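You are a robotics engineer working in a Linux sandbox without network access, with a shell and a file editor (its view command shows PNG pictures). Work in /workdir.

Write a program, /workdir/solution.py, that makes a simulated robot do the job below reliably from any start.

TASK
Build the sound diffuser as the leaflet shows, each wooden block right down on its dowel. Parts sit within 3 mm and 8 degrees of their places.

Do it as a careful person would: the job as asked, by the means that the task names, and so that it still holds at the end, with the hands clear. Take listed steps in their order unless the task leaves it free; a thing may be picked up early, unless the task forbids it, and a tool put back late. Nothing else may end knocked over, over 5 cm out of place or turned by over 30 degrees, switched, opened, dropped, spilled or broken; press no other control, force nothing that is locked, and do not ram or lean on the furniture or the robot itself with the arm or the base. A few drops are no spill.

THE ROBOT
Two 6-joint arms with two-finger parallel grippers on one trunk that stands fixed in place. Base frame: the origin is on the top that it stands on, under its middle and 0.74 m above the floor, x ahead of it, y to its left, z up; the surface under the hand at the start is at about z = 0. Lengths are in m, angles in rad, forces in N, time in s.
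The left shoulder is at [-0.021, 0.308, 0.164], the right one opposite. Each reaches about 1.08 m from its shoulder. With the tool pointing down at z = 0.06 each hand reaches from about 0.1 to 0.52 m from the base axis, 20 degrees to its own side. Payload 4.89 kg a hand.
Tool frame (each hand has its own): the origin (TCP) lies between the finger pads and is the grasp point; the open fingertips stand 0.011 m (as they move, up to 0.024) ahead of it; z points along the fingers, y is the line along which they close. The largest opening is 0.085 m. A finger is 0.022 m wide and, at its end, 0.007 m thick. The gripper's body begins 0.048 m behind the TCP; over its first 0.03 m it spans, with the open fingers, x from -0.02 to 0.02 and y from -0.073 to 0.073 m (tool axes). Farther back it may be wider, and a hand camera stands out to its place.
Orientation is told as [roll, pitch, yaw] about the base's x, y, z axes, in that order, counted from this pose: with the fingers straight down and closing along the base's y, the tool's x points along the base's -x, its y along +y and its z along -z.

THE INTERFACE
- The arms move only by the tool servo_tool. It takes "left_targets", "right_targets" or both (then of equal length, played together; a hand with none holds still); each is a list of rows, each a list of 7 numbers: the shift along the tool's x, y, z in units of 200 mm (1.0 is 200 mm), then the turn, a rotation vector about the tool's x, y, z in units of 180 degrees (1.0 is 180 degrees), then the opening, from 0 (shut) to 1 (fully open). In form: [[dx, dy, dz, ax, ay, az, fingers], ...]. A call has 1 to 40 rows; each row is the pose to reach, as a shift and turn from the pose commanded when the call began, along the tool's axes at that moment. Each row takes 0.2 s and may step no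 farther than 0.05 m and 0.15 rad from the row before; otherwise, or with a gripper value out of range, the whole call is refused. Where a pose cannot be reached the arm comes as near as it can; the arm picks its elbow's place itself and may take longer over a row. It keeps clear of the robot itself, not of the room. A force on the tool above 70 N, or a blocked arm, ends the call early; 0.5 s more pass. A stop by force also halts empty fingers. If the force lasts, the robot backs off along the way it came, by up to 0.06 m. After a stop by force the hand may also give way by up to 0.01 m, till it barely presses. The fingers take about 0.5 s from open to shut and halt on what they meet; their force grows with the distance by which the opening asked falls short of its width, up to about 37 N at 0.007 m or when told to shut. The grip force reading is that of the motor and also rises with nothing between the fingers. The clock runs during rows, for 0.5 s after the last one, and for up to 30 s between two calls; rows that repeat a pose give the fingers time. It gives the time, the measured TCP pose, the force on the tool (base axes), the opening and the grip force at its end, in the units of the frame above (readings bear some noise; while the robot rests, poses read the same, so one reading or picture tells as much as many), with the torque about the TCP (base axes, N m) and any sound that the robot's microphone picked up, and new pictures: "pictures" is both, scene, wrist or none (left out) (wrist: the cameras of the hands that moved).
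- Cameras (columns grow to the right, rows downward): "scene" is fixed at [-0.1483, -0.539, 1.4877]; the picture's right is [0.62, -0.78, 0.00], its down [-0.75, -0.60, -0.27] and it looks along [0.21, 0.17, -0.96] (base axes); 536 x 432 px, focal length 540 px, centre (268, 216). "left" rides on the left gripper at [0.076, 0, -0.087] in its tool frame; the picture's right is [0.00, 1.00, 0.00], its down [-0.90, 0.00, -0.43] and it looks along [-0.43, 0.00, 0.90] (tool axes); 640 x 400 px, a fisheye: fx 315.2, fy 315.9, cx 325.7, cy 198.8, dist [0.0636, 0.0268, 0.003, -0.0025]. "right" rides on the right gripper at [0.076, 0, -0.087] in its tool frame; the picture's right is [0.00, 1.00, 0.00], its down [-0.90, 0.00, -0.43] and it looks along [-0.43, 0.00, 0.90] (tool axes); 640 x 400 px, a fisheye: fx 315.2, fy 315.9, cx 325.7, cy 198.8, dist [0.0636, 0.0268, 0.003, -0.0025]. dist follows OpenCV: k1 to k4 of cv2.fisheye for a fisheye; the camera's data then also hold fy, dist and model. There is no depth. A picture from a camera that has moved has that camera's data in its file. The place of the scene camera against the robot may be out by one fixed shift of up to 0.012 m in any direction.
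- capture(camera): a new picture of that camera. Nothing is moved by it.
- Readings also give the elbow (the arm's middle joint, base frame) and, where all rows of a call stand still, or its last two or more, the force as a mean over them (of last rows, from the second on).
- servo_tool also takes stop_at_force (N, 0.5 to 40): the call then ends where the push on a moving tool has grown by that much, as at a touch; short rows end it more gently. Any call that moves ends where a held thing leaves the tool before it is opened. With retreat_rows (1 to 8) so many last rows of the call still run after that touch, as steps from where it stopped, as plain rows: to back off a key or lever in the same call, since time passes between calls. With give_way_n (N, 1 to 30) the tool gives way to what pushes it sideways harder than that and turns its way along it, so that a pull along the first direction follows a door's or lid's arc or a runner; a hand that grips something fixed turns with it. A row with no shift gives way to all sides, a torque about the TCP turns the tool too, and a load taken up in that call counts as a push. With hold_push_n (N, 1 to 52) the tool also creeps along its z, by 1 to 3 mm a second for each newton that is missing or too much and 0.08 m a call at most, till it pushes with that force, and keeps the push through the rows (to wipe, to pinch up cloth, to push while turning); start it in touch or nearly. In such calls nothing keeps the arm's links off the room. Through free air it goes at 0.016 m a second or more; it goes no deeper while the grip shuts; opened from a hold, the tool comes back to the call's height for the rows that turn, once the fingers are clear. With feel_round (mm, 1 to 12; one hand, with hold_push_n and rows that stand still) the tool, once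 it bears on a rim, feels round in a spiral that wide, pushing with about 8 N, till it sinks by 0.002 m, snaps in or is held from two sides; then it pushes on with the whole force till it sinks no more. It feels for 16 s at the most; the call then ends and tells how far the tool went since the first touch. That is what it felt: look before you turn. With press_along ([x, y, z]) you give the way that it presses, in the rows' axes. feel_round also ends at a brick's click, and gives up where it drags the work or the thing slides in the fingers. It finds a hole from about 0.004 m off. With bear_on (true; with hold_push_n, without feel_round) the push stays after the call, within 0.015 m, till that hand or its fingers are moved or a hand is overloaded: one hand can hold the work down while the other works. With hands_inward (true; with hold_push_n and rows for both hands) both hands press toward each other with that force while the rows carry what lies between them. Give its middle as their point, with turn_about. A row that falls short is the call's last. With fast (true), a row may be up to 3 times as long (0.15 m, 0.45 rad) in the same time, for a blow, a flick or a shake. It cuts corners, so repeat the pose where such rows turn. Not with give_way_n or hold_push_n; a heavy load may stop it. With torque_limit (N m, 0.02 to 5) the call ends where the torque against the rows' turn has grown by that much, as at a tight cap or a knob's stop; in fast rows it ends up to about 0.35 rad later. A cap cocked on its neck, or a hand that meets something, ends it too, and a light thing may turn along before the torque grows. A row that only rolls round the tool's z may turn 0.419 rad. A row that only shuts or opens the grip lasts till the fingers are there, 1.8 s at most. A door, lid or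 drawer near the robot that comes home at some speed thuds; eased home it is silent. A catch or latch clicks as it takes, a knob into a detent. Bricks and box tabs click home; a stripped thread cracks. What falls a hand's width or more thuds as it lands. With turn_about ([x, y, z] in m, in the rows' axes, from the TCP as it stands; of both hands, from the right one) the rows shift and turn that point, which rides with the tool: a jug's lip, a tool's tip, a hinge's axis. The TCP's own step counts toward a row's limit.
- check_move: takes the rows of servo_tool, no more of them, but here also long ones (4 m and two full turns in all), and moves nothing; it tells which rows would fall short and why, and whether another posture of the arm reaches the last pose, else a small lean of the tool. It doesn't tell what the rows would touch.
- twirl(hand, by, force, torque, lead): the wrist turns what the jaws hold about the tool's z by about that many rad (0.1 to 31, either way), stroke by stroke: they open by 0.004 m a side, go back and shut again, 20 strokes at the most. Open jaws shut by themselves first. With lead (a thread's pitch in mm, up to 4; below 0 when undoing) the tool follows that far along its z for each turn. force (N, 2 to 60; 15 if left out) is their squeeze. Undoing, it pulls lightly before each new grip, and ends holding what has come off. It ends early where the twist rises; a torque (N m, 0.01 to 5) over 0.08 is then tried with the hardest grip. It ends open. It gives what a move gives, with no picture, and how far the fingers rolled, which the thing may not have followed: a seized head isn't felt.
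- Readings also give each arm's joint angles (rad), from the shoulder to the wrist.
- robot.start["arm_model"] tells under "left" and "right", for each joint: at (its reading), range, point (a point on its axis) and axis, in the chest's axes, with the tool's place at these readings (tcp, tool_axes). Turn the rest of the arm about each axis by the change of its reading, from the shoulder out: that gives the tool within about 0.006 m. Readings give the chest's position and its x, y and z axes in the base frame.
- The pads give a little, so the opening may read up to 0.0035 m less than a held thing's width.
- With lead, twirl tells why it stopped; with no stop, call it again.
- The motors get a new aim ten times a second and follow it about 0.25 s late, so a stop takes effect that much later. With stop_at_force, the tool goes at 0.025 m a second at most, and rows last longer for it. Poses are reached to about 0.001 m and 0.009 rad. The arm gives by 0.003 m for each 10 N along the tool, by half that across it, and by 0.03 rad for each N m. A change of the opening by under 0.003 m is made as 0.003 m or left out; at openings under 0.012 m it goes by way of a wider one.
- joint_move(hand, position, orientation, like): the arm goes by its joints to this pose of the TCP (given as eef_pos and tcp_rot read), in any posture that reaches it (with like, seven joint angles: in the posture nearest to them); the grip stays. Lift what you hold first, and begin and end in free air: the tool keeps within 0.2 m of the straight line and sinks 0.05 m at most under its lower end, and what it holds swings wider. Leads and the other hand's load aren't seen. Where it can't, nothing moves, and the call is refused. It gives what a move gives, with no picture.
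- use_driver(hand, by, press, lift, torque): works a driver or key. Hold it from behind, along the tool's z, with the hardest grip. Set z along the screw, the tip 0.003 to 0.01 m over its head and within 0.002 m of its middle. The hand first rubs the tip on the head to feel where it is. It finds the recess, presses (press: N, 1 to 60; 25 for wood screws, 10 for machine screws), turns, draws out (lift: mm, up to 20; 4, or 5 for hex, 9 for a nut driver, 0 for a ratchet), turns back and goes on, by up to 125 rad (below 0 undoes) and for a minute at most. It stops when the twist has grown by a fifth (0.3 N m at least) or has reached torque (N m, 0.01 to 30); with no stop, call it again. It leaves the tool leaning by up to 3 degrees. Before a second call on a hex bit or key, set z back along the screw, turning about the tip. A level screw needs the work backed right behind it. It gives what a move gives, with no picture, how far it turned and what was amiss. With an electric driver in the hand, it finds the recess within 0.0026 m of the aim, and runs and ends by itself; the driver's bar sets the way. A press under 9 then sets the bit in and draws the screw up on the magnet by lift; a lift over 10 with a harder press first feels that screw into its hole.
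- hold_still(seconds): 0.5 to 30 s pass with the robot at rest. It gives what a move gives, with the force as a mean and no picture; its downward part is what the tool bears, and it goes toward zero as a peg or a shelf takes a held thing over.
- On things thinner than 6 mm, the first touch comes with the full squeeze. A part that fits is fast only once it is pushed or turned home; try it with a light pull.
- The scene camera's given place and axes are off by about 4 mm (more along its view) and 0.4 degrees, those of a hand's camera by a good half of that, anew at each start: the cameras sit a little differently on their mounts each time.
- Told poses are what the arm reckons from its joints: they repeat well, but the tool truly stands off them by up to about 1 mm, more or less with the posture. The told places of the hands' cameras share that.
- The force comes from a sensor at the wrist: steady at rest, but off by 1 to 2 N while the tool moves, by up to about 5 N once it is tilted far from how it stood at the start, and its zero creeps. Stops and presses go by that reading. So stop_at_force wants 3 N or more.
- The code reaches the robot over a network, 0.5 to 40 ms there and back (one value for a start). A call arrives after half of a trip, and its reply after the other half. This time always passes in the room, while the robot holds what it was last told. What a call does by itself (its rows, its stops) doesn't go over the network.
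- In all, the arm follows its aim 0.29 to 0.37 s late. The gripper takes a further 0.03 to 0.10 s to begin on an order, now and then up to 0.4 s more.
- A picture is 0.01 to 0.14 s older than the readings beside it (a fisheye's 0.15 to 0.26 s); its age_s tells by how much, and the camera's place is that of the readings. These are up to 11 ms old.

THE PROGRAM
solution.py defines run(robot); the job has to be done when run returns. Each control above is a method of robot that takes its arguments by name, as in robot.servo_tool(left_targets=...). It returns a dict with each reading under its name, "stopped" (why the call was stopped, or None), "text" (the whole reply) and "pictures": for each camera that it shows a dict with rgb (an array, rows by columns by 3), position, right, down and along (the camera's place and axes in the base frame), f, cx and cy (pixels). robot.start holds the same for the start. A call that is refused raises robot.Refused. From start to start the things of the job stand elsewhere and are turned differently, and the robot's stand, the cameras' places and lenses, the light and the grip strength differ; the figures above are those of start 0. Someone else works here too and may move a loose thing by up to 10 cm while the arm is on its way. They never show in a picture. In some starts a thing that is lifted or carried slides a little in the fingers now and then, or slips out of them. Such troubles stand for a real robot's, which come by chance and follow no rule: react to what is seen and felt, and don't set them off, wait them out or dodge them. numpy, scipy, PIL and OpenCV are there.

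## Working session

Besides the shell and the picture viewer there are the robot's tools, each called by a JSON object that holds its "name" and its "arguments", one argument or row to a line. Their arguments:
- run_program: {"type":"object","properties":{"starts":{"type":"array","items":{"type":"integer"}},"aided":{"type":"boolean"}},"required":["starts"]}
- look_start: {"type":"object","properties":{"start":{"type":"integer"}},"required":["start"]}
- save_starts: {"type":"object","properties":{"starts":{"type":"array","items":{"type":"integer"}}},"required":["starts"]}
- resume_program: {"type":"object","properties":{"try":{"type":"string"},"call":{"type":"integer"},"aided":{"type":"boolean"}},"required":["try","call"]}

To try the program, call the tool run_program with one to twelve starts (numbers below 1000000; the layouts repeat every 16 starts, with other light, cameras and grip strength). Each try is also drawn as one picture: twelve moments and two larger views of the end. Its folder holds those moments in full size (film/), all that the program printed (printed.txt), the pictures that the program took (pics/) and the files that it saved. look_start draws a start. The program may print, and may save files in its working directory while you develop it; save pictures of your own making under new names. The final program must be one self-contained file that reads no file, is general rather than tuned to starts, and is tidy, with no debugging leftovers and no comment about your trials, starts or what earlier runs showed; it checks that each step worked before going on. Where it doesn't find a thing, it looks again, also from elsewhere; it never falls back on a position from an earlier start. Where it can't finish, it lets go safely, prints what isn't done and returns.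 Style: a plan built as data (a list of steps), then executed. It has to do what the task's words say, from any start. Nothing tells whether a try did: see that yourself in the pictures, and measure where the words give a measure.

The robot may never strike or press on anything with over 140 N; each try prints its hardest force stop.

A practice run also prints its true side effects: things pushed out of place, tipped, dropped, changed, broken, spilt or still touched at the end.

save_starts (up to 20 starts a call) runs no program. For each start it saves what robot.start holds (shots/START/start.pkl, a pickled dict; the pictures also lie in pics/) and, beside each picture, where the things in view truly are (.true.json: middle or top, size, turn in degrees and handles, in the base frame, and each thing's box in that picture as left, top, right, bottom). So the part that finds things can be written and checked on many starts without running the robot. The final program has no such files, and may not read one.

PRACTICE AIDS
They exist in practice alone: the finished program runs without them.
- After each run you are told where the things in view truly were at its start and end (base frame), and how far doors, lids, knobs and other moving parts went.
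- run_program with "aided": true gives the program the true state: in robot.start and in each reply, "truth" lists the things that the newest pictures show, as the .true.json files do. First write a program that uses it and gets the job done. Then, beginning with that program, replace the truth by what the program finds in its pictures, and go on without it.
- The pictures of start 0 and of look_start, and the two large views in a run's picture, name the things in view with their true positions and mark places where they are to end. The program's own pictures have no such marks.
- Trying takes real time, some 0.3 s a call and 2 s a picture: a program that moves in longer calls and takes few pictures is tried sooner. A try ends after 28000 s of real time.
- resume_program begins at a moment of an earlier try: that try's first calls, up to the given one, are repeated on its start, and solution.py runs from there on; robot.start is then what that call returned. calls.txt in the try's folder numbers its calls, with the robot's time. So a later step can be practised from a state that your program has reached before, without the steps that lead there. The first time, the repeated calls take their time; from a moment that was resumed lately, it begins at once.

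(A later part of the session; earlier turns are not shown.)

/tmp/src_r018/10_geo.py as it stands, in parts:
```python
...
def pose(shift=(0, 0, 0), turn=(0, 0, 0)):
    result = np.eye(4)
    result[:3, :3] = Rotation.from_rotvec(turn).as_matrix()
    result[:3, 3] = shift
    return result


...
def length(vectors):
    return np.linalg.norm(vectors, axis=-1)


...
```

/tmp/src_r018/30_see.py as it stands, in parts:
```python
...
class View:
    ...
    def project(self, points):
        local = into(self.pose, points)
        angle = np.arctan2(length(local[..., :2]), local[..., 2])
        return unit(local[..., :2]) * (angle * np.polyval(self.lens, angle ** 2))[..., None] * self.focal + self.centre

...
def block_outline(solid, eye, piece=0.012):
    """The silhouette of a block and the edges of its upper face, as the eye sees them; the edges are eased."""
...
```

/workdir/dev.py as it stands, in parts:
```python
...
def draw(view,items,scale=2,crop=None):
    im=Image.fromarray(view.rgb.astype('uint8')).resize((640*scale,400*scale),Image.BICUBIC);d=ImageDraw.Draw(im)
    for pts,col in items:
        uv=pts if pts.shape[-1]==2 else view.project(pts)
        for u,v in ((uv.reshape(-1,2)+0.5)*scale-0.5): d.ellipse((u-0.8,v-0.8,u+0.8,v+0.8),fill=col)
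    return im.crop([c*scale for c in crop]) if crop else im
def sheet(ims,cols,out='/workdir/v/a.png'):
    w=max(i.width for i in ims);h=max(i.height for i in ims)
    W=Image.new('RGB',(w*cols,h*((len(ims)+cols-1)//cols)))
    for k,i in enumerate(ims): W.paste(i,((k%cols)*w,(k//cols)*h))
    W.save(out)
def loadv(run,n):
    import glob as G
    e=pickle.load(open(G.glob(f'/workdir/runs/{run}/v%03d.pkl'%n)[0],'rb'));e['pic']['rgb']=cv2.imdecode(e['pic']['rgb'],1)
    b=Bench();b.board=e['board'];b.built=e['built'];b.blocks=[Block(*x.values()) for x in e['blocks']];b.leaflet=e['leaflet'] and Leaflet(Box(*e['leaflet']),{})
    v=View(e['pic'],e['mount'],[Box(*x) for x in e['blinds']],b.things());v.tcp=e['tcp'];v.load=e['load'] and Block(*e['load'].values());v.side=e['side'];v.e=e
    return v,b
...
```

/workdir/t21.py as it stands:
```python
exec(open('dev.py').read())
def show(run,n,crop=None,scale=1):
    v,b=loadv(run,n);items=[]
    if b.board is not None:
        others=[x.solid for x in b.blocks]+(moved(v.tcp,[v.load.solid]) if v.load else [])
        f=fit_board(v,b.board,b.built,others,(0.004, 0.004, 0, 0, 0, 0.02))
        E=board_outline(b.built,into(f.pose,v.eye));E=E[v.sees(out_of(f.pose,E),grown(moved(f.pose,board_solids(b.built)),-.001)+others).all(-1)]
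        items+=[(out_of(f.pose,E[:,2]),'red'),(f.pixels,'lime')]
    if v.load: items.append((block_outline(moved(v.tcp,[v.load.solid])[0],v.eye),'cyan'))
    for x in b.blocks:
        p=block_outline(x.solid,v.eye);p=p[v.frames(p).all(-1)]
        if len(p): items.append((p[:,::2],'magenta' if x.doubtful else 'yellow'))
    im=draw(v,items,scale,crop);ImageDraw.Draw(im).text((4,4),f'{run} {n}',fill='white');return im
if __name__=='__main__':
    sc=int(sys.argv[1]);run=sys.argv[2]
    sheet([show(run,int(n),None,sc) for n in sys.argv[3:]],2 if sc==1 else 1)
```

{"name": "run_program", "arguments": {
  "starts": [50,56,57,61,60,49,52,53,54,55]
}}

```text
start 50: the program ran to its end; ended at 1229 s after 483 calls; force stops 0; side effects: none; picture: runs/020_start50/film.png
truly, at the start (base frame, m): dowel board middle [0.256, -0.305, 0.016], turned -93.0 degrees; padauk block middle [0.36, -0.74, 0.04], turned -179.0 degrees; maple block middle [0.192, -0.664, 0.015], turned -156.0 degrees; walnut block middle [0.482, -0.666, 0.053], turned -101.0 degrees; cherry block middle [0.151, -0.763, 0.028], turned 9.0 degrees; padauk block middle [0.283, -0.582, 0.04], turned -101.0 degrees; cherry block middle [0.118, -0.54, 0.028], turned -65.0 degrees; walnut block middle [0.416, -0.595, 0.053], turned -108.0 degrees; cherry block middle [0.291, 0.099, 0.028], turned 37.0 degrees; padauk block middle [0.28, -0.471, 0.04], turned 177.0 degrees; maple block middle [0.206, -0.509, 0.015], turned -100.0 degrees; walnut block middle [0.416, -0.46, 0.053], turned -121.0 degrees; maple block middle [0.201, 0.107, 0.015], turned -80.0 degrees; padauk block middle [0.394, 0.014, 0.04], turned -76.0 degrees; maple block middle [0.318, 0.025, 0.015], turned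 -89.0 degrees; walnut block middle [0.372, -0.057, 0.053], turned -56.0 degrees
truly, at the end (base frame, m): dowel board middle [0.254, -0.305, 0.016], turned -93.0 degrees; padauk block middle [0.321, -0.392, 0.058], turned -93.0 degrees; maple block middle [0.328, -0.267, 0.033], turned 87.0 degrees; walnut block middle [0.237, -0.388, 0.071], turned 177.0 degrees; cherry block middle [0.195, -0.385, 0.046], turned -93.0 degrees; padauk block middle [0.33, -0.225, 0.058], turned 177.0 degrees; cherry block middle [0.288, -0.222, 0.046], turned 87.0 degrees; walnut block middle [0.197, -0.344, 0.071], turned -92.0 degrees; cherry block middle [0.323, -0.351, 0.046], turned -93.0 degrees; padauk block middle [0.241, -0.304, 0.058], turned -3.0 degrees; maple block middle [0.279, -0.39, 0.033], turned -93.0 degrees; walnut block middle [0.246, -0.22, 0.071], turned -3.0 degrees; maple block middle [0.204, -0.218, 0.033], turned 177.0 degrees; padauk block middle [0.281, -0.348, 0.058], turned 177.0 degrees; maple block middle [0.239, -0.346, 0.033], turned 177.0 degrees; walnut block middle [0.325, -0.308, 0.071], turned -93.0 degrees
The diffuser is built.

start 56: the program ran to its end; ended at 662 s after 199 calls; force stops 0; side effects: none; picture: runs/020_start56/film.png
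truly, at the start (base frame, m): dowel board middle [0.297, -0.42, 0.016], turned -90.0 degrees; padauk block middle [0.378, -0.809, 0.04], turned -110.0 degrees; maple block middle [0.208, -0.845, 0.015], turned -26.0 degrees; walnut block middle [0.297, -0.757, 0.053], turned -164.0 degrees; cherry block middle [0.111, -0.82, 0.028], turned 141.0 degrees; padauk block middle [0.299, -0.677, 0.04], turned -90.0 degrees; cherry block middle [0.23, -0.726, 0.028], turned -80.0 degrees; walnut block middle [0.458, -0.65, 0.053], turned -85.0 degrees; cherry block middle [0.298, -0.036, 0.028], turned 171.0 degrees; padauk block middle [0.297, -0.605, 0.04], turned -88.0 degrees; maple block middle [0.149, -0.583, 0.015], turned -98.0 degrees; walnut block middle [0.362, -0.597, 0.053], turned -101.0 degrees; maple block middle [0.133, -0.074, 0.015], turned -109.0 degrees; padauk block middle [0.47, -0.066, 0.04], turned 83.0 degrees; maple block middle [0.259, -0.168, 0.015], turned -88.0 degrees; walnut block middle [0.405, -0.149, 0.053], turned -94.0 degrees
truly, at the end (base frame, m): dowel board middle [0.299, -0.416, 0.016], turned -91.0 degrees; padauk block middle [0.378, -0.809, 0.04], turned -110.0 degrees; maple block middle [0.37, -0.375, 0.033], turned 86.0 degrees; walnut block middle [0.297, -0.757, 0.053], turned -164.0 degrees; cherry block middle [0.111, -0.82, 0.028], turned 141.0 degrees; padauk block middle [0.299, -0.677, 0.04], turned -90.0 degrees; cherry block middle [0.23, -0.726, 0.028], turned -80.0 degrees; walnut block middle [0.458, -0.65, 0.053], turned -85.0 degrees; cherry block middle [0.298, -0.036, 0.028], turned 171.0 degrees; padauk block middle [0.297, -0.605, 0.04], turned -88.0 degrees; maple block middle [0.287, -0.374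, 0.033], turned -1.0 degrees; walnut block middle [0.362, -0.597, 0.053], turned -101.0 degrees; maple block middle [0.326, -0.501, 0.033], turned -1.0 degrees; padauk block middle [0.47, -0.066, 0.04], turned 83.0 degrees; maple block middle [0.332, -0.357, 0.041], turned -94.0 degrees; walnut block middle [0.405, -0.149, 0.053], turned -94.0 degrees
the maple block slipped from the fingers; trying anew
a maple block sits askew and is set anew
the maple block cannot be taken as planned; trying anew
Stopped: no block can be brought to the next dowel. Not done: set maple block 5; set cherry block 1; set cherry block 2; set cherry block 3; set cherry block 4; set cherry block 5; set padauk block 1; set padauk block 2; set padauk block 3; set padauk block 4; set padauk block 5; set walnut block 1; set walnut block 2; set walnut block 3; set walnut block 4; set walnut block 5; look the diffuser over.

start 57: the program ran to its end; ended at 3053 s after 1009 calls; force stops 0; side effects: none; picture: runs/020_start57/film.png
truly, at the start (base frame, m): dowel board middle [0.312, -0.322, 0.016], turned -88.0 degrees; padauk block middle [0.284, -0.691, 0.04], turned -109.0 degrees; maple block middle [0.07, -0.613, 0.015], turned 113.0 degrees; walnut block middle [0.361, -0.654, 0.053], turned -66.0 degrees; cherry block middle [0.209, -0.757, 0.028], turned 152.0 degrees; padauk block middle [0.315, -0.571, 0.04], turned 66.0 degrees; cherry block middle [0.164, -0.603, 0.028], turned -119.0 degrees; walnut block middle [0.399, -0.584, 0.053], turned -95.0 degrees; cherry block middle [0.301, 0.122, 0.028], turned -116.0 degrees; padauk block middle [0.29, -0.484, 0.04], turned -101.0 degrees; maple block middle [0.16, -0.507, 0.015], turned -107.0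 degrees; walnut block middle [0.394, -0.492, 0.053], turned -77.0 degrees; maple block middle [0.102, 0.075, 0.015], turned -111.0 degrees; padauk block middle [0.373, 0.056, 0.04], turned -145.0 degrees; maple block middle [0.113, -0.003, 0.015], turned -97.0 degrees; walnut block middle [0.383, -0.065, 0.053], turned -107.0 degrees
truly, at the end (base frame, m): dowel board middle [0.308, -0.329, 0.016], turned -89.0 degrees; padauk block middle [0.378, -0.244, 0.058], turned -179.0 degrees; maple block middle [0.252, -0.246, 0.033], turned -88.0 degrees; walnut block middle [0.38, -0.328, 0.071], turned 1.0 degrees; cherry block middle [0.336, -0.245, 0.046], turned 91.0 degrees; padauk block middle [0.381, -0.412, 0.058], turned -174.0 degrees; cherry block middle [0.337, -0.328, 0.046], turned -179.0 degrees; walnut block middle [0.337, -0.286, 0.071], turned -179.0 degrees; cherry block middle [0.38, -0.37, 0.046], turned -178.0 degrees; padauk block middle [0.295, -0.329, 0.058], turned -89.0 degrees; maple block middle [0.296, -0.371, 0.033], turned 1.0 degrees; walnut block middle [0.294, -0.245, 0.071], turned -89.0 degrees; maple block middle [0.378, -0.286, 0.033], turned -88.0 degrees; padauk block middle [0.338, -0.37, 0.058], turned 91.0 degrees; maple block middle [0.295, -0.288, 0.033], turned 1.0 degrees; walnut block middle [0.254, -0.372, 0.071], turned 1.0 degrees
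the maple block cannot be taken as planned; trying anew
the cherry block slipped from the fingers; trying anew
the cherry block cannot be taken as planned; trying anew
the cherry block cannot be taken as planned; trying anew
the cherry block cannot be taken as planned; trying anew
the cherry block cannot be taken as planned; trying anew
the cherry block cannot be taken as planned; trying anew
the cherry block cannot be taken as planned; trying anew
the cherry block cannot be taken as planned; trying anew
the padauk block slipped from the fingers; trying anew
the padauk block slipped from the fingers; trying anew
the walnut block slipped from the fingers; trying anew
the walnut block cannot be taken as planned; trying anew
the walnut block slipped from the fingers; trying anew
the walnut block slipped from the fingers; trying anew
The diffuser is built.

start 61: the program ran to its end; ended at 2051 s after 767 calls; force stops 0; side effects: none; picture: runs/020_start61/film.png
truly, at the start (base frame, m): dowel board middle [0.318, -0.399, 0.016], turned -90.0 degrees; padauk block middle [0.416, -0.781, 0.04], turned 37.0 degrees; maple block middle [0.13, -0.684, 0.015], turned 83.0 degrees; walnut block middle [0.493, -0.701, 0.053], turned -80.0 degrees; cherry block middle [0.198, -0.882, 0.028], turned -94.0 degrees; padauk block middle [0.339, -0.715, 0.04], turned -72.0 degrees; cherry block middle [0.22, -0.673, 0.028], turned -96.0 degrees; walnut block middle [0.422, -0.694, 0.053], turned -96.0 degrees; cherry block middle [0.357, 0.01, 0.028], turned -21.0 degrees; padauk block middle [0.292, -0.603, 0.04], turned -148.0 degrees; maple block middle [0.153, -0.563, 0.015], turned -98.0 degrees; walnut block middle [0.382, -0.57, 0.053],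 turned -88.0 degrees; maple block middle [0.107, -0.099, 0.015], turned -127.0 degrees; padauk block middle [0.379, -0.088, 0.04], turned -104.0 degrees; maple block middle [0.214, -0.053, 0.015], turned -115.0 degrees; walnut block middle [0.391, -0.155, 0.053], turned -99.0 degrees
truly, at the end (base frame, m): dowel board middle [0.316, -0.396, 0.016], turned -90.0 degrees; padauk block middle [0.387, -0.312, 0.058], turned 90.0 degrees; maple block middle [0.387, -0.354, 0.033], turned 180.0 degrees; walnut block middle [0.387, -0.396, 0.071], turned -90.0 degrees; cherry block middle [0.387, -0.438, 0.046], turned 0.0 degrees; padauk block middle [0.388, -0.48, 0.058], turned 0.0 degrees; cherry block middle [0.345, -0.396, 0.046], turned -179.0 degrees; walnut block middle [0.345, -0.354, 0.071], turned -180.0 degrees; cherry block middle [0.345, -0.312, 0.046], turned 179.0 degrees; padauk block middle [0.346, -0.438, 0.058], turned -90.0 degrees; maple block middle [0.303, -0.355, 0.033], turned 0.0 degrees; walnut block middle [0.302, -0.313, 0.071], turned -89.0 degrees; maple block middle [0.346, -0.48, 0.033], turned 90.0 degrees; padauk block middle [0.303, -0.397, 0.058], turned 90.0 degrees; maple block middle [0.304, -0.439, 0.033], turned -89.0 degrees; walnut block middle [0.303, -0.48, 0.071], turned 91.0 degrees
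the padauk block slipped from the fingers; trying anew
the padauk block slipped from the fingers; trying anew
the padauk block slipped from the fingers; trying anew
the padauk block cannot be taken as planned; trying anew
the walnut block slipped from the fingers; trying anew
the walnut block slipped from the fingers; trying anew
the walnut block slipped from the fingers; trying anew
The diffuser is built.

start 60: the program ran to its end; ended at 1364 s after 519 calls; force stops 0; side effects: none; picture: runs/020_start60/film.png
truly, at the start (base frame, m): dowel board middle [0.195, -0.218, 0.016], turned 105.0 degrees; padauk block middle [0.336, -0.679, 0.04], turned 30.0 degrees; maple block middle [0.216, -0.572, 0.015], turned -59.0 degrees; walnut block middle [0.434, -0.541, 0.053], turned -101.0 degrees; cherry block middle [0.114, -0.699, 0.028], turned 175.0 degrees; padauk block middle [0.3, -0.518, 0.04], turned -58.0 degrees; cherry block middle [0.218, -0.484, 0.028], turned 56.0 degrees; walnut block middle [0.444, -0.481, 0.053], turned -89.0 degrees; cherry block middle [0.394, 0.1, 0.028], turned -70.0 degrees; padauk block middle [0.371, -0.33, 0.04], turned -102.0 degrees; maple block middle [0.297, -0.447, 0.015], turned -91.0 degrees; walnut block middle [0.386, -0.409, 0.053], turned 2.0 degrees; maple block middle [0.142, 0.172, 0.015], turned -79.0 degrees; padauk block middle [0.309, 0.104, 0.04], turned 71.0 degrees; maple block middle [0.153, -0.011, 0.015], turned -104.0 degrees; walnut block middle [0.394, 0.01, 0.053], turned -106.0 degrees
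truly, at the end (base frame, m): dowel board middle [0.196, -0.219, 0.016], turned 105.0 degrees; padauk block middle [0.149, -0.319, 0.058], turned -74.0 degrees; maple block middle [0.145, -0.146, 0.033], turned 15.0 degrees; walnut block middle [0.127, -0.238, 0.071], turned -74.0 degrees; cherry block middle [0.227, -0.123, 0.046], turned -164.0 degrees; padauk block middle [0.157, -0.186, 0.058], turned 15.0 degrees; cherry block middle [0.249, -0.204, 0.046], turned -74.0 degrees; walnut block middle [0.178, -0.267, 0.071], turned -74.0 degrees; cherry block middle [0.19, -0.307, 0.046], turned -74.0 degrees; padauk block middle [0.208, -0.216, 0.058], turned 15.0 degrees; maple block middle [0.219, -0.256, 0.033], turned 105.0 degrees; walnut block middle [0.23, -0.296, 0.071], turned 15.0 degrees; maple block middle [0.197, -0.175, 0.033], turned -75.0 degrees; padauk block middle [0.105, -0.157, 0.058], turned -74.0 degrees; maple block middle [0.271, -0.285, 0.033], turned -165.0 degrees; walnut block middle [0.186, -0.134, 0.071], turned 105.0 degrees
the maple block cannot be taken as planned; trying anew
a pose is out of the right arm's reach; trying anew
a pose is out of the right arm's reach; trying anew
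the walnut block cannot be taken as planned; trying anew
The diffuser is built.

start 49: the program ran to its end; ended at 1421 s after 525 calls; force stops 0; side effects: none; picture: runs/020_start49/film.png
truly, at the start (base frame, m): dowel board middle [0.265, -0.077, 0.016], turned -88.0 degrees; padauk block middle [0.375, -0.496, 0.04], turned -52.0 degrees; maple block middle [0.164, -0.319, 0.015], turned 117.0 degrees; walnut block middle [0.448, -0.381, 0.053], turned -97.0 degrees; cherry block middle [0.26, -0.586, 0.028], turned 76.0 degrees; padauk block middle [0.26, -0.307, 0.04], turned -92.0 degrees; cherry block middle [0.053, -0.301, 0.028], turned -107.0 degrees; walnut block middle [0.334, -0.341, 0.053], turned -91.0 degrees; cherry block middle [0.383, 0.324, 0.028], turned -123.0 degrees; padauk block middle [0.279, -0.232, 0.04], turned -84.0 degrees; maple block middle [0.111, -0.245, 0.015], turned -112.0 degrees; walnut block middle [0.376, -0.273, 0.053], turned -74.0 degrees; maple block middle [0.277, 0.343, 0.015], turned -65.0 degrees; padauk block middle [0.254, 0.257, 0.04], turned -83.0 degrees; maple block middle [0.047, 0.196, 0.015], turned -112.0 degrees; walnut block middle [0.354, 0.193, 0.053], turned -58.0 degrees
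truly, at the end (base frame, m): dowel board middle [0.261, -0.073, 0.016], turned -88.0 degrees; padauk block middle [0.33, 0.013, 0.058], turned -89.0 degrees; maple block middle [0.293, -0.156, 0.033], turned 1.0 degrees; walnut block middle [0.289, -0.031, 0.071], turned -89.0 degrees; cherry block middle [0.288, 0.012, 0.046], turned -89.0 degrees; padauk block middle [0.335, -0.155, 0.058], turned -178.0 degrees; cherry block middle [0.207, -0.075, 0.046], turned -89.0 degrees; walnut block middle [0.332, -0.071, 0.071], turned -88.0 degrees; cherry block middle [0.291, -0.072, 0.046], turned 91.0 degrees; padauk block middle [0.248, -0.073, 0.058], turned -178.0 degrees; maple block middle [0.247, -0.031, 0.033], turned 93.0 degrees; walnut block middle [0.208, -0.116, 0.071], turned -179.0 degrees; maple block middle [0.25, -0.115, 0.033], turned 91.0 degrees; padauk block middle [0.205, -0.032, 0.058], turned -179.0 degrees; maple block middle [0.331, -0.029, 0.033], turned 91.0 degrees; walnut block middle [0.246, 0.011, 0.071], turned -179.0 degrees
the maple block slipped from the fingers; trying anew
the maple block cannot be taken as planned; trying anew
The diffuser is built.

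start 52: the program ran to its end; ended at 1270 s after 468 calls; force stops 0; side effects: none; picture: runs/020_start52/film.png
truly, at the start (base frame, m): dowel board middle [0.32, -0.325, 0.016], turned -82.0 degrees; padauk block middle [0.335, -0.792, 0.04], turned 118.0 degrees; maple block middle [0.053, -0.677, 0.015], turned 130.0 degrees; walnut block middle [0.408, -0.665, 0.053], turned -149.0 degrees; cherry block middle [0.226, -0.762, 0.028], turned 81.0 degrees; padauk block middle [0.341, -0.596, 0.04], turned -86.0 degrees; cherry block middle [0.152, -0.592, 0.028], turned -116.0 degrees; walnut block middle [0.487, -0.572, 0.053], turned -78.0 degrees; cherry block middle [0.344, 0.12, 0.028], turned -97.0 degrees; padauk block middle [0.252, -0.493, 0.04], turned -81.0 degrees; maple block middle [0.249, -0.561, 0.015], turned -108.0 degrees; walnut block middle [0.418, -0.497, 0.053], turned -107.0 degrees; maple block middle [0.199, 0.104, 0.015], turned -28.0 degrees; padauk block middle [0.329, 0.036, 0.04], turned -93.0 degrees; maple block middle [0.191, -0.018, 0.015], turned -118.0 degrees; walnut block middle [0.39, -0.028, 0.053], turned -63.0 degrees
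truly, at the end (base frame, m): dowel board middle [0.317, -0.324, 0.016], turned -82.0 degrees; padauk block middle [0.376, -0.23, 0.058], turned 8.0 degrees; maple block middle [0.382, -0.272, 0.033], turned 99.0 degrees; walnut block middle [0.387, -0.313, 0.071], turned -81.0 degrees; cherry block middle [0.394, -0.355, 0.046], turned 98.0 degrees; padauk block middle [0.399, -0.397, 0.058], turned -171.0 degrees; cherry block middle [0.334, -0.236, 0.046], turned 8.0 degrees; walnut block middle [0.34, -0.278, 0.071], turned -172.0 degrees; cherry block middle [0.346, -0.32, 0.046], turned -172.0 degrees; padauk block middle [0.352, -0.361, 0.058], turned 99.0 degrees; maple block middle [0.358, -0.403, 0.033], turned 98.0 degrees; walnut block middle [0.293, -0.242, 0.071], turned 98.0 degrees; maple block middle [0.31, -0.367, 0.033], turned -171.0 degrees; padauk block middle [0.305, -0.326, 0.058], turned -82.0 degrees; maple block middle [0.251, -0.248, 0.033], turned 98.0 degrees; walnut block middle [0.316, -0.409, 0.071], turned -82.0 degrees
the cherry block cannot be taken as planned; trying anew
the cherry block slipped from the fingers; trying anew
the cherry block cannot be taken as planned; trying anew
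The diffuser is built.

start 53: the program ran to its end; ended at 2338 s after 949 calls; force stops 0; side effects: none; picture: runs/020_start53/film.png
truly, at the start (base frame, m): dowel board middle [0.305, -0.428, 0.016], turned 101.0 degrees; padauk block middle [0.289, -0.837, 0.04], turned -122.0 degrees; maple block middle [0.194, -0.713, 0.015], turned -123.0 degrees; walnut block middle [0.482, -0.657, 0.053], turned -116.0 degrees; cherry block middle [0.091, -0.737, 0.028], turned 87.0 degrees; padauk block middle [0.287, -0.674, 0.04], turned -92.0 degrees; cherry block middle [0.123, -0.583, 0.028], turned -99.0 degrees; walnut block middle [0.361, -0.68, 0.053], turned -76.0 degrees; cherry block middle [0.325, 0.031, 0.028], turned -161.0 degrees; padauk block middle [0.296, -0.618, 0.04], turned -91.0 degrees; maple block middle [0.214, -0.603, 0.015], turned -82.0 degrees; walnut block middle [0.371, -0.601, 0.053], turned -61.0 degrees; maple block middle [0.087, -0.092, 0.015], turned 19.0 degrees; padauk block middle [0.336, -0.08, 0.04], turned -105.0 degrees; maple block middle [0.182, -0.082, 0.015], turned -124.0 degrees; walnut block middle [0.383, -0.164, 0.053], turned -110.0 degrees
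truly, at the end (base frame, m): dowel board middle [0.305, -0.428, 0.016], turned 101.0 degrees; padauk block middle [0.289, -0.837, 0.04], turned -122.0 degrees; maple block middle [0.375, -0.5, 0.033], turned -79.0 degrees; walnut block middle [0.482, -0.657, 0.053], turned -116.0 degrees; cherry block middle [0.091, -0.737, 0.028], turned 87.0 degrees; padauk block middle [0.287, -0.674, 0.04], turned -92.0 degrees; cherry block middle [0.123, -0.583, 0.028], turned -99.0 degrees; walnut block middle [0.361, -0.68, 0.053], turned -76.0 degrees; cherry block middle [0.325, 0.031, 0.028], turned -161.0 degrees; padauk block middle [0.296, -0.618, 0.04], turned -91.0 degrees; walnut block middle [0.371, -0.601, 0.053], turned -61.0 degrees; maple block middle [0.326, -0.466, 0.033], turned 10.0 degrees; padauk block middle [0.336, -0.08, 0.04], turned -105.0 degrees; maple block middle [0.248, -0.462, 0.04], turned 102.0 degrees; walnut block middle [0.383, -0.164, 0.053], turned -110.0 degrees; maple block middle [0.177, -0.027, 0.015], turned -60.0 degrees
the maple block slipped from the fingers; trying anew
the maple block slipped from the fingers; trying anew
the maple block does not go onto its dowel; trying anew
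the maple block does not go onto its dowel; trying anew
the maple block does not go onto its dowel; trying anew
the maple block does not go onto its dowel; trying anew
the maple block does not go onto its dowel; trying anew
the maple block does not go onto its dowel; trying anew
the maple block does not go onto its dowel; trying anew
the maple block does not go onto its dowel; trying anew
the maple block does not go onto its dowel; trying anew
the maple block does not go onto its dowel; trying anew
a pose is out of the right arm's reach; trying anew
the right arm was held up on its way; trying anew
the maple block does not go onto its dowel; trying anew
a pose is out of the right arm's reach; trying anew
the maple block slipped from the fingers; trying anew
the maple block does not go onto its dowel; trying anew
the maple block does not go onto its dowel; trying anew
the maple block does not go onto its dowel; trying anew
the maple block does not go onto its dowel; trying anew
the maple block does not go onto its dowel; trying anew
the maple block does not go onto its dowel; trying anew
the maple block does not go onto its dowel; trying anew
the maple block does not go onto its dowel; trying anew
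the maple block does not go onto its dowel; trying anew
the maple block does not go onto its dowel; trying anew
the maple block does not go onto its dowel; trying anew
a pose is out of the right arm's reach; trying anew
the maple block does not go onto its dowel; trying anew
the maple block does not go onto its dowel; trying anew
Stopped: too many attempts. Not done: set maple block 4; set maple block 5; set cherry block 1; set cherry block 2; set cherry block 3; set cherry block 4; set cherry block 5; set padauk block 1; set padauk block 2; set padauk block 3; set padauk block 4; set padauk block 5; set walnut block 1; set walnut block 2; set walnut block 3; set walnut block 4; set walnut block 5; look the diffuser over.

start 54: the program ran to its end; ended at 1283 s after 501 calls; force stops 0; side effects: none; picture: runs/020_start54/film.png
truly, at the start (base frame, m): dowel board middle [0.254, -0.064, 0.016], turned -86.0 degrees; padauk block middle [0.319, -0.436, 0.04], turned -22.0 degrees; maple block middle [0.199, -0.431, 0.015], turned -79.0 degrees; walnut block middle [0.426, -0.422, 0.053], turned -109.0 degrees; cherry block middle [0.283, -0.548, 0.028], turned -23.0 degrees; padauk block middle [0.37, -0.349, 0.04], turned -172.0 degrees; cherry block middle [0.152, -0.326, 0.028], turned -64.0 degrees; walnut block middle [0.464, -0.325, 0.053], turned -113.0 degrees; cherry block middle [0.307, 0.352, 0.028], turned -72.0 degrees; padauk block middle [0.289, -0.276, 0.04], turned -147.0 degrees; maple block middle [0.165, -0.251, 0.015], turned -99.0 degrees; walnut block middle [0.373, -0.228, 0.053], turned -92.0 degrees; maple block middle [0.113, 0.275, 0.015], turned -73.0 degrees; padauk block middle [0.368, 0.198, 0.04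], turned -116.0 degrees; maple block middle [0.267, 0.27, 0.015], turned 163.0 degrees; walnut block middle [0.436, 0.217, 0.053], turned -81.0 degrees
truly, at the end (base frame, m): dowel board middle [0.254, -0.064, 0.016], turned -86.0 degrees; padauk block middle [0.318, 0.026, 0.058], turned -86.0 degrees; maple block middle [0.289, -0.145, 0.033], turned -176.0 degrees; walnut block middle [0.28, -0.02, 0.071], turned -86.0 degrees; cherry block middle [0.276, 0.023, 0.046], turned -175.0 degrees; padauk block middle [0.195, -0.026, 0.058], turned 94.0 degrees; cherry block middle [0.206, -0.151, 0.046], turned 4.0 degrees; walnut block middle [0.325, -0.058, 0.071], turned 95.0 degrees; cherry block middle [0.283, -0.061, 0.046], turned 94.0 degrees; padauk block middle [0.24, -0.065, 0.058], turned -175.0 degrees; maple block middle [0.192, 0.016, 0.033], turned -86.0 degrees; walnut block middle [0.247, -0.148, 0.071], turned -176.0 degrees; maple block middle [0.237, -0.023, 0.033], turned 95.0 degrees; padauk block middle [0.331, -0.142, 0.058], turned -85.0 degrees; maple block middle [0.322, -0.016, 0.033], turned 95.0 degrees; walnut block middle [0.234, 0.019, 0.071], turned -176.0 degrees
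the maple block cannot be taken as planned; trying anew
the maple block slipped from the fingers; trying anew
the walnut block slipped from the fingers; trying anew
The diffuser is built.

start 55: the program ran to its end; ended at 1081 s after 434 calls; force stops 0; side effects: none; picture: runs/020_start55/film.png
truly, at the start (base frame, m): dowel board middle [0.3, -0.198, 0.016], turned -87.0 degrees; padauk block middle [0.389, -0.65, 0.04], turned 163.0 degrees; maple block middle [0.377, -0.568, 0.015], turned -51.0 degrees; walnut block middle [0.445, -0.49, 0.053], turned -80.0 degrees; cherry block middle [0.218, -0.667, 0.028], turned -4.0 degrees; padauk block middle [0.318, -0.451, 0.04], turned 165.0 degrees; cherry block middle [0.201, -0.485, 0.028], turned -124.0 degrees; walnut block middle [0.471, -0.384, 0.053], turned -104.0 degrees; cherry block middle [0.339, 0.176, 0.028], turned 43.0 degrees; padauk block middle [0.32, -0.36, 0.04], turned 58.0 degrees; maple block middle [0.205, -0.371, 0.015], turned -65.0 degrees; walnut block middle [0.389, -0.408, 0.053], turned -92.0 degrees; maple block middle [0.113, 0.176, 0.015], turned 100.0 degrees; padauk block middle [0.441, 0.164, 0.04], turned 99.0 degrees; maple block middle [0.222, 0.134, 0.015], turned 114.0 degrees; walnut block middle [0.379, 0.041, 0.053], turned -75.0 degrees
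truly, at the end (base frame, m): dowel board middle [0.3, -0.198, 0.016], turned -87.0 degrees; padauk block middle [0.368, -0.111, 0.058], turned 93.0 degrees; maple block middle [0.369, -0.153, 0.033], turned -88.0 degrees; walnut block middle [0.371, -0.194, 0.071], turned -177.0 degrees; cherry block middle [0.326, -0.112, 0.046], turned 3.0 degrees; padauk block middle [0.331, -0.238, 0.058], turned 3.0 degrees; cherry block middle [0.373, -0.236, 0.046], turned 2.0 degrees; walnut block middle [0.327, -0.155, 0.071], turned 3.0 degrees; cherry block middle [0.329, -0.196, 0.046], turned -87.0 degrees; padauk block middle [0.287, -0.198, 0.058], turned -88.0 degrees; maple block middle [0.289, -0.241, 0.033], turned 3.0 degrees; walnut block middle [0.291, -0.282, 0.071], turned -87.0 degrees; maple block middle [0.241, -0.117, 0.033], turned -87.0 degrees; walnut block middle [0.284, -0.115, 0.071], turned -87.0 degrees; padauk block middle [0.244, -0.158, 0.058], turned 2.0 degrees; cherry block middle [0.249, -0.284, 0.046], turned -177.0 degrees
the maple block cannot be taken as planned; trying anew
the padauk block slipped from the fingers; trying anew
The diffuser is built.
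```

```bash
cd /workdir; cat s2a s2b | grep -c " ok "; cat s2a s2b | grep -v " ok " | cut -c1-600; pgrep -f sim2.py; grep -n "LOST" runs/020_start56/log.txt; awk '/LOST/{f=1} f' runs/020_start56/log.txt | grep -v "fit_board" | cut -c1-190 | head -70
```

```text
86
24 L8 BAD m m m m SLIP(m~ 0.18 -0.34) m> MOVED(m 0.03 -0.68) m c c c c c p p p p p w SLIP(w~ 0.37 -0.60) SLIP(w^ 0.28 -0.65) w>~ w> SLIP(w~ 0.26 -0.59) w w SLIP(w^ 0.40 -0.19) w>~ w> w FAIL walnut (0, 1)
28 L12 BAD m m m m c> m> m SLIP(c~ 0.12 -0.65) c>~ c> c c c MOVED(c 0.42 0.17) SLIP(c~ 0.36 0.14) c> c c p> w> p p p p [r rest 0.1] SLIP(p~ 0.18 -0.39) FAIL padauk (2, 1)
40 L8 BAD SLIP(m~ 0.43 -0.46) SLIP(m^ 0.43 -0.49) m m m m FAIL maple (0, 0)
90 L10 BAD m m m c> m m c MOVED(c 0.05 -0.78) c c c c> c p p p p p> SLIP(p 0.29 -0.10) p w SLIP(w~ 0.37 -0.78) SLIP(w~ 0.32 -0.77) SLIP(w~ 0.35 -0.67) w>^ w>~ w> w>~ w>~ w>~ w>~ w>~ w>~ w>~ w>~ w>~ w>~ w>~ w>~ w>~ SLIP(w~ 0.38 -0.90) w w w FAIL walnut (2, 3)
29 L13 BAD m SLIP(m 0.18 -0.50) m m MOVED(m 0.10 -0.22) m mL c SLIP(c~ 0.13 -0.33) c> c c c FAIL cherry (2, 0)
37 L5 BAD m m SLIP(m^ 0.13 -0.19) m>~ m> m m m c c SLIP(c 0.37 -0.21) c SLIP(c~ 0.24 -0.28) c>~ cL> c w> c p p p SLIP(p 0.17 -0.30) p p w SLIP(w~ 0.43 -0.75) w w SLIP(w~ 0.46 -0.60) DRAGw8 w> w FAIL walnut (4, 1)
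55 L7 BAD m m m m SLIP(m~ 0.15 -0.42) FAIL maple (3, 1)
71 L7 BAD m MOVED(m 0.10 0.14) m m m m c SLIP(c 0.22 -0.55) c c c c p p SLIP(p~ 0.16 -0.34) p p FAIL padauk (2, 1)
83 L3 BAD SLIP(m~ 0.08 -0.69) m> m SLIP(m~ 0.11 -0.25) SLIP(c~ 0.17 -0.23) c>~ SLIP(c~ 0.18 0.07) c> m>~ mL> m SLIP(m 0.21 -0.17) m m DRAGm8 m c c c c c p p MOVED(p 0.24 -0.75) p p SLIP(w~ 0.32 -0.64) w> p w w w w FAIL walnut (0, 1)
91 L11 BAD m m SLIP(m~ 0.29 -0.02) c> m>~ SLIP(m~ 0.12 0.04) SLIP(m^ 0.14 0.17) m>~ mL> mL m p> MOVED(p 0.26 -0.50) c> p> m c SLIP(c~ 0.20 -0.73) c>~ c> c c SLIP(c~ 0.12 -0.05) c>~ cL> cL c p p p p SLIP(w~ 0.22 -0.16) wL> pL wL wL wL NR1r NR1r NR1r DRAGw8 NR1r NR1r NR1r NR1r NR1r NR1r NR1r NR1r NR1r wL> NR1r NR1r NR1r NR1r NR1r NR1r NR1r NR1r NR1r NR1r NR1r NR1r NR1r LOOP
113: 360.3 LOST maple (0.2879 -0.4569 0.1948 y0.9)
 360.3 LOST maple (0.2879 -0.4569 0.1948 y0.9)
 367.9   view 31 right (0.3314 -0.4254 0.2231 y119.9) cpu 28
 367.9    ASKEW maple (0.2854 -0.3747 0.0330 y-90.6) [0.3 -0.2 1.3 mm 0 0 112 mrad]
 373.3   view 32 right (0.3198 -0.3550 0.2195 y29.9) cpu 28
 373.3    ASKEW maple (0.2851 -0.3747 0.0330 y-90.7) [-0.7 0.6 3.0 mm 0 0 126 mrad]
 386.1   view 33 right (0.3046 -0.4095 0.2189 y-60.3) cpu 29
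 386.1    ASKEW maple (0.2852 -0.3748 0.0330 y-90.6) [1.4 0.8 3.5 mm 0 0 119 mrad]
 386.1    seat [(1, 3), (4, 2)] waiting set()
 389.6   view 34 right (0.3004 -0.4770 0.2520 y-89.9) cpu 29
 389.6    new ['p (0.297 -0.605 0.040 z1.00) m0.81/d0.32/p0.0', 'w (0.362 -0.597 0.052 z1.00) m0.76/d0.31/p0.0']
 389.6    lacking [1, 0, 0, 0] missing ['m? (0.288 -0.457 0.015 z1.00) m0.00/d1.00/p0.0']
 389.6    fallen ['maple'] ['m~? (0.333 -0.384 0.094 z-0.70) m0.86/d0.30/p0.0'] cpu 33
 400.5   view 35 right (0.3406 -0.3892 0.2577 y150.2) cpu 34
 400.5    lacking [1, 0, 0, 0] missing ['m~? (0.333 -0.384 0.094 z-0.70) m0.86/d0.30/p0.0', 'm? (0.288 -0.457 0.015 z1.00) m0.00/d1.00/p0.0']
 400.5    fallen ['maple'] ['m~? (0.330 -0.362 0.042 z-0.45) m0.59/d0.35/p0.0'] cpu 40
 427.9   view 36 left (0.3641 -0.3421 0.2009 y30.1) cpu 40
 427.9    lacking [1, 0, 0, 0] missing ['m~? (0.330 -0.362 0.042 z0.45) m0.59/d0.35/p0.8', 'm~? (0.333 -0.384 0.094 z-0.70) m0.36/d0.30/p0.0', 'm? (0.288 -0.457 0.015 z1.00) m0.00/d1.00/p0.0
 427.9    fallen ['maple'] ['m~ (0.331 -0.358 0.040 z-0.86) m0.93/d0.36/p0.0', 'm~? (0.302 -0.378 0.154 z-0.42) m0.59/d0.25/p0.0'] cpu 47
 427.9    hole m~ (0.331 -0.358 0.040 z-0.86) m0.93/d0.36/p1.2
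 427.9    hole m~ (0.287 -0.373 0.037 z1.00) m0.00/d0.29/p1.2
 427.9   planned maple (1, 1) 1.12 cpu 50
 451.7    hole m~ (0.331 -0.358 0.040 z-0.86) m0.93/d0.36/p1.2
 451.7    hole m~ (0.287 -0.373 0.037 z1.00) m0.00/d0.29/p1.2
 451.7   planned maple (1, 1) 0.62 cpu 53
 451.7 PICK right maple m~ (0.287 -0.373 0.037 z1.00) m0.00/d0.29/p1.2 lean 0.20 -> None (0.1417 -0.0940 0.0150 y-150.0) z1 
 461.0   view 37 right (0.2918 -0.3726 0.2021 y6.9) cpu 53
 467.7   view 38 right (0.2903 -0.3741 0.0939 y6.4) cpu 54
 467.7    lacking [2, 0, 0, 0] missing ['m~? (0.330 -0.359 0.040 z-0.86) m0.93/d0.24/p1.2', 'm~? (0.286 -0.375 0.037 z1.00) m0.00/d0.25/p1.2']
 467.7   ! reach_for the maple block cannot be taken as planned
 467.7   ! pick the maple block cannot be taken as planned
 473.2   view 39 right (0.3664 -0.3957 0.2427 y-0.2) cpu 55
 473.2    lacking [2, 0, 0, 0] missing ['m~? (0.330 -0.359 0.040 z-0.86) m0.93/d0.24/p1.2', 'm~? (0.286 -0.375 0.037 z1.00) m0.00/d0.25/p1.2']
 473.2    fallen ['maple'] ['m~? (0.288 -0.376 0.043 z-0.87) m0.57/d0.32/p0.0'] cpu 59
 483.9   view 40 right (0.3345 -0.3664 0.2032 y120.0) cpu 59
 483.9    lacking [2, 0, 0, 0] missing ['m~? (0.288 -0.376 0.043 z0.87) m0.57/d0.32/p0.5', 'm~? (0.330 -0.359 0.040 z-0.86) m0.93/d0.24/p1.2']
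 483.9    fallen ['maple'] ['m~ (0.330 -0.359 0.041 z-0.85) m0.88/d0.27/p0.0', 'm~ (0.285 -0.375 0.037 z1.00) m0.89/d0.27/p0.0'] cpu 65
 483.9    hole m~ (0.285 -0.375 0.037 z1.00) m0.89/d0.27/p1.2
 483.9    hole m~ (0.330 -0.359 0.041 z-0.85) m0.88/d0.27/p1.2
 483.9   planned maple (1, 1) 0.62 cpu 68
 483.9 PICK right maple m~ (0.285 -0.375 0.037 z1.00) m0.89/d0.27/p1.2 lean 0.18 -> None (0.1417 -0.0940 0.0150 y-150.0) z1 
 498.7   view 41 right (0.2889 -0.3729 0.2018 y5.8) cpu 68
 505.5   view 42 right (0.2901 -0.3739 0.0941 y6.3) cpu 68
 508.4    lower False h 0.0000 dz -0.2 [0.2 -0.3 0.2 mm 2 1 -3 mrad] [-0.3, 0.6, 0.5]
 528.1     fit_block [2.1 0.5 -3.8 mm -1 14 2 mrad] 0.72 21
 528.1     fit_block [2.7 0.3 -4.5 mm -0 14 0 mrad] 0.90 26
 528.1     fit_block [-0.0 0.0 0.0 mm -1 0 0 mrad] 0.90 26
 528.1    SLID [2.7 0.3 -4.5 mm -1 14 0 mrad]
 528.1   view 43 right (0.1461 -0.0914 0.1795 y29.8) cpu 69
 535.1     fit_block [-0.5 -0.1 0.0 mm -1 7 5 mrad] 0.93 27
 535.1   view 44 right (0.1480 -0.0899 0.0620 y30.3) cpu 69
 537.9    lower True h -0.0120 dz 0.6 [0.2 -0.2 -0.7 mm 4 4 0 mrad] [-0.6, 1.5, 0.8]
 541.5   view 45 right (0.1476 -0.0897 0.1850 y29.8) cpu 70
 541.5    hole m~ (0.329 -0.359 0.041 z-0.85) m0.88/d0.13/p1.2
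 541.5   planned maple (1, 1) 0.50 cpu 76
 541.5 PICK right maple m (0.141 -0.094 0.015 z1.00) m0.00/d0.26/p1.2 lean 0.20 -> (1, 1) (0.2852 -0.3748 0.0330 y179.4) z1 
 549.5   view 46 right (0.1442 -0.0924 0.1768 y29.8) cpu 76
 555.9   view 47 right (0.1432 -0.0926 0.0702 y29.8) cpu 76
 558.5    lower False h 0.0000 dz -0.4 [0.5 -0.5 0.3 mm 2 -6 0 mrad] [-0.5, 1.1, 0.2]
 578.5     fit_block [-0.7 0.2 1.0 mm 0 -1 -1 mrad] 0.86 24
 578.5   view 48 right (0.2881 -0.3746 0.1946 y-0.6) cpu 76
 585.3     fit_block [0.7 -0.0 -0.4 mm 0 -0 0 mrad] 0.75 21
 585.3     fit_block [0.7 -0.0 -0.4 mm -0 -1 0 mrad] 0.76 22
 585.3     fit_block [-0.0 0.0 0.0 mm 0 1 1 mrad] 0.76 22
 585.3     fit_block [-1.2 0.0 -1.1 mm 0 153 -0 mrad] 0.59 17
 585.3     fit_block [0.1 -0.0 -0.1 mm 1 1 -0 mrad] 0.57 16
 585.3     fit_block [2.5 -0.1 2.0 mm -0 -65 0 mrad] 0.50 14
 585.3     fit_block [-0.0 0.0 0.0 mm 1 1 1 mrad] 0.50 14
 585.3     fit_block [-1.9 0.0 -4.2 mm -0 67 -0 mrad] 0.45 13
 585.3     fit_block [0.0 -0.0 -0.1 mm 0 -0 -1 mrad] 0.48 14
 585.3     fit_block [1.4 -0.4 9.1 mm -0 80 -0 mrad] 0.67 14
```

```bash
cd /workdir; awk '$1>585.3' runs/020_start56/log.txt | grep -v "fit_board\|fit_block" | cut -c1-190 | head -30; python3 t21.py 1.2 020_start56 31 36 40 53
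```

```text
 587.5    lower True h -0.0050 dz 11.6 [-2.1 0.1 -11.4 mm -5 1 1 mrad] [-0.4, 1.2, 0.0]
 605.8    FEEL maple dz -0.4 [2.3 -0.8 -0.1 mm 1 -5 11 mrad] 
 609.7   view 50 right (0.2897 -0.3750 0.1929 y-0.6) cpu 77
 609.7    seat [(1, 1)] waiting set()
 609.7    hole m~ (0.329 -0.359 0.041 z-0.85) m0.88/d0.13/p1.2
 609.7   planned maple (3, 1) 0.49 cpu 83
 609.7 PICK right maple m (0.195 -0.214 0.015 z1.00) m0.81/d0.13/p1.2 lean 0.20 -> (3, 1) (0.2851 -0.4579 0.0330 y178.9) z1 
 621.4   view 51 right (0.1925 -0.2126 0.1774 y105.6) cpu 83
 628.0   view 52 right (0.1936 -0.2123 0.0688 y105.6) cpu 83
 630.7    lower False h 0.0000 dz 0.3 [-0.5 0.1 -0.2 mm -3 1 -4 mrad] [-0.8, 1.2, 0.0]
 638.9   view 53 right (0.2890 -0.4571 0.1951 y-1.0) cpu 83
 645.1   view 54 right (0.2869 -0.4577 0.0901 y-1.0) cpu 84
 649.0    lower True h -0.0050 dz 1.0 [0.7 0.0 -1.2 mm 4 1 -3 mrad] [-0.2, 1.0, 1.6]
 652.5   view 55 right (0.2870 -0.4574 0.1945 y-0.9) cpu 84
 652.5    seat [(3, 1)] waiting set()
 652.5    hole m~ (0.329 -0.359 0.041 z-0.85) m0.88/d0.13/p1.2
 652.5   planned maple (0, 0) None cpu 87
 661.9 END cpu 87Traceback (most recent call last):
  File "/workdir/t21.py", line 15, in <module>
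    sc=int(sys.argv[1]);run=sys.argv[2]
ValueError: invalid literal for int() with base 10: '1.2'
```

View /workdir/v/a.png

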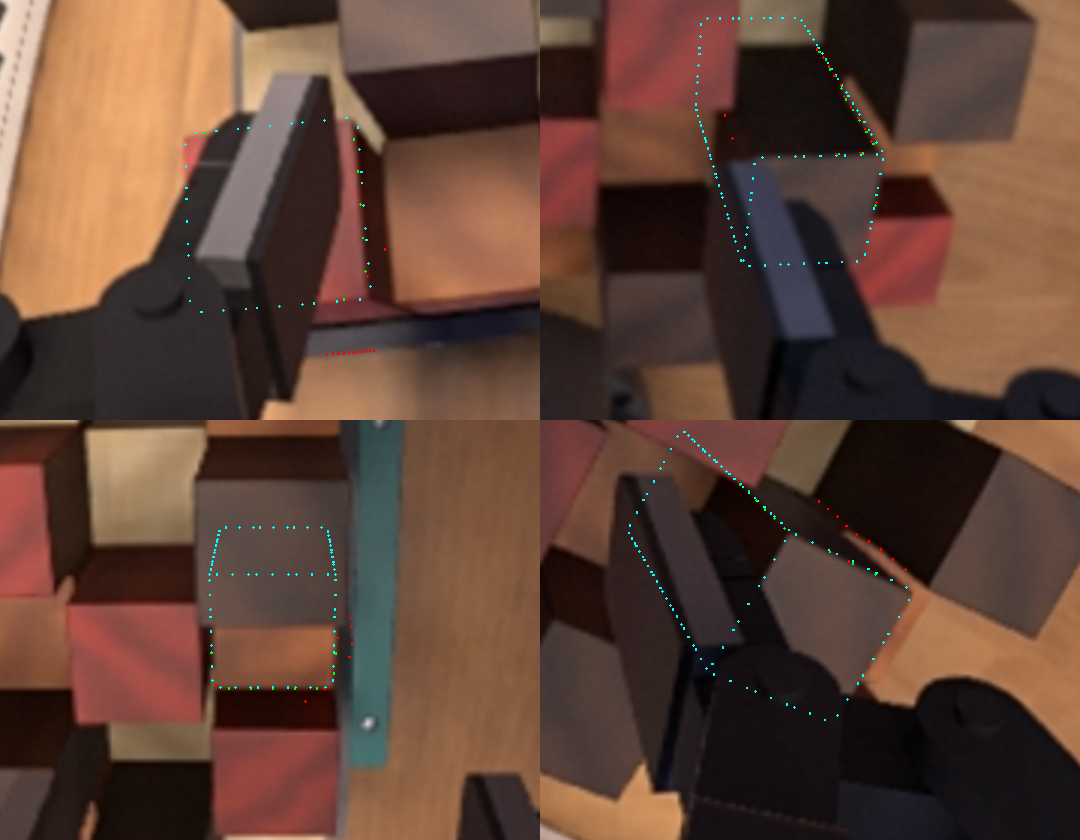

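```bash
cd /workdir; cat t21.py; cat > t44.py <<'E'
exec(open('dev.py').read())
# t44.py RUN x y z halfsize n... : crops round a place, with outlines of known blocks
run=sys.argv[1];c=np.array(list(map(float,sys.argv[2:5])));h=int(sys.argv[5]);ims=[]
for n in map(int,sys.argv[6:]):
    v,b=loadv(run,n);sc=max(1,260//h)
    items=[(block_outline(x.solid,v.eye,0.004).mean(1) if block_outline(x.solid,v.eye,0.004).ndim==3 else block_outline(x.solid,v.eye,0.004),'yellow' if x.doubtful else 'cyan') for x in b.blocks if length(x.pose[:3,3]-c)<.15]
    u,w=v.project(c[None])[0].round().astype(int)
    ims.append(draw(v,items,sc,(u-h,w-h*3//4,u+h,w+h*3//4)))
sheet(ims,3)
E
python3 t44.py 020_start56 0.33 -0.36 0.04 85 31 32 35 36 40 50
```

```text
exec(open('dev.py').read())
def show(run,n,crop=None,scale=1):
    v,b=loadv(run,n);items=[]
    if b.board is not None:
        others=[x.solid for x in b.blocks]+(moved(v.tcp,[v.load.solid]) if v.load else [])
        f=fit_board(v,b.board,b.built,others,(0.004, 0.004, 0, 0, 0, 0.02))
        E=board_outline(b.built,into(f.pose,v.eye));E=E[v.sees(out_of(f.pose,E),grown(moved(f.pose,board_solids(b.built)),-.001)+others).all(-1)]
        items+=[(out_of(f.pose,E[:,2]),'red'),(f.pixels,'lime')]
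    if v.load: items.append((block_outline(moved(v.tcp,[v.load.solid])[0],v.eye),'cyan'))
    for x in b.blocks:
        p=block_outline(x.solid,v.eye);p=p[v.frames(p).all(-1)]
        if len(p): items.append((p[:,::2],'magenta' if x.doubtful else 'yellow'))
    im=draw(v,items,scale,crop);ImageDraw.Draw(im).text((4,4),f'{run} {n}',fill='white');return im
if __name__=='__main__':
    sc=int(sys.argv[1]);run=sys.argv[2]
    sheet([show(run,int(n),None,sc) for n in sys.argv[3:]],2 if sc==1 else 1)
```

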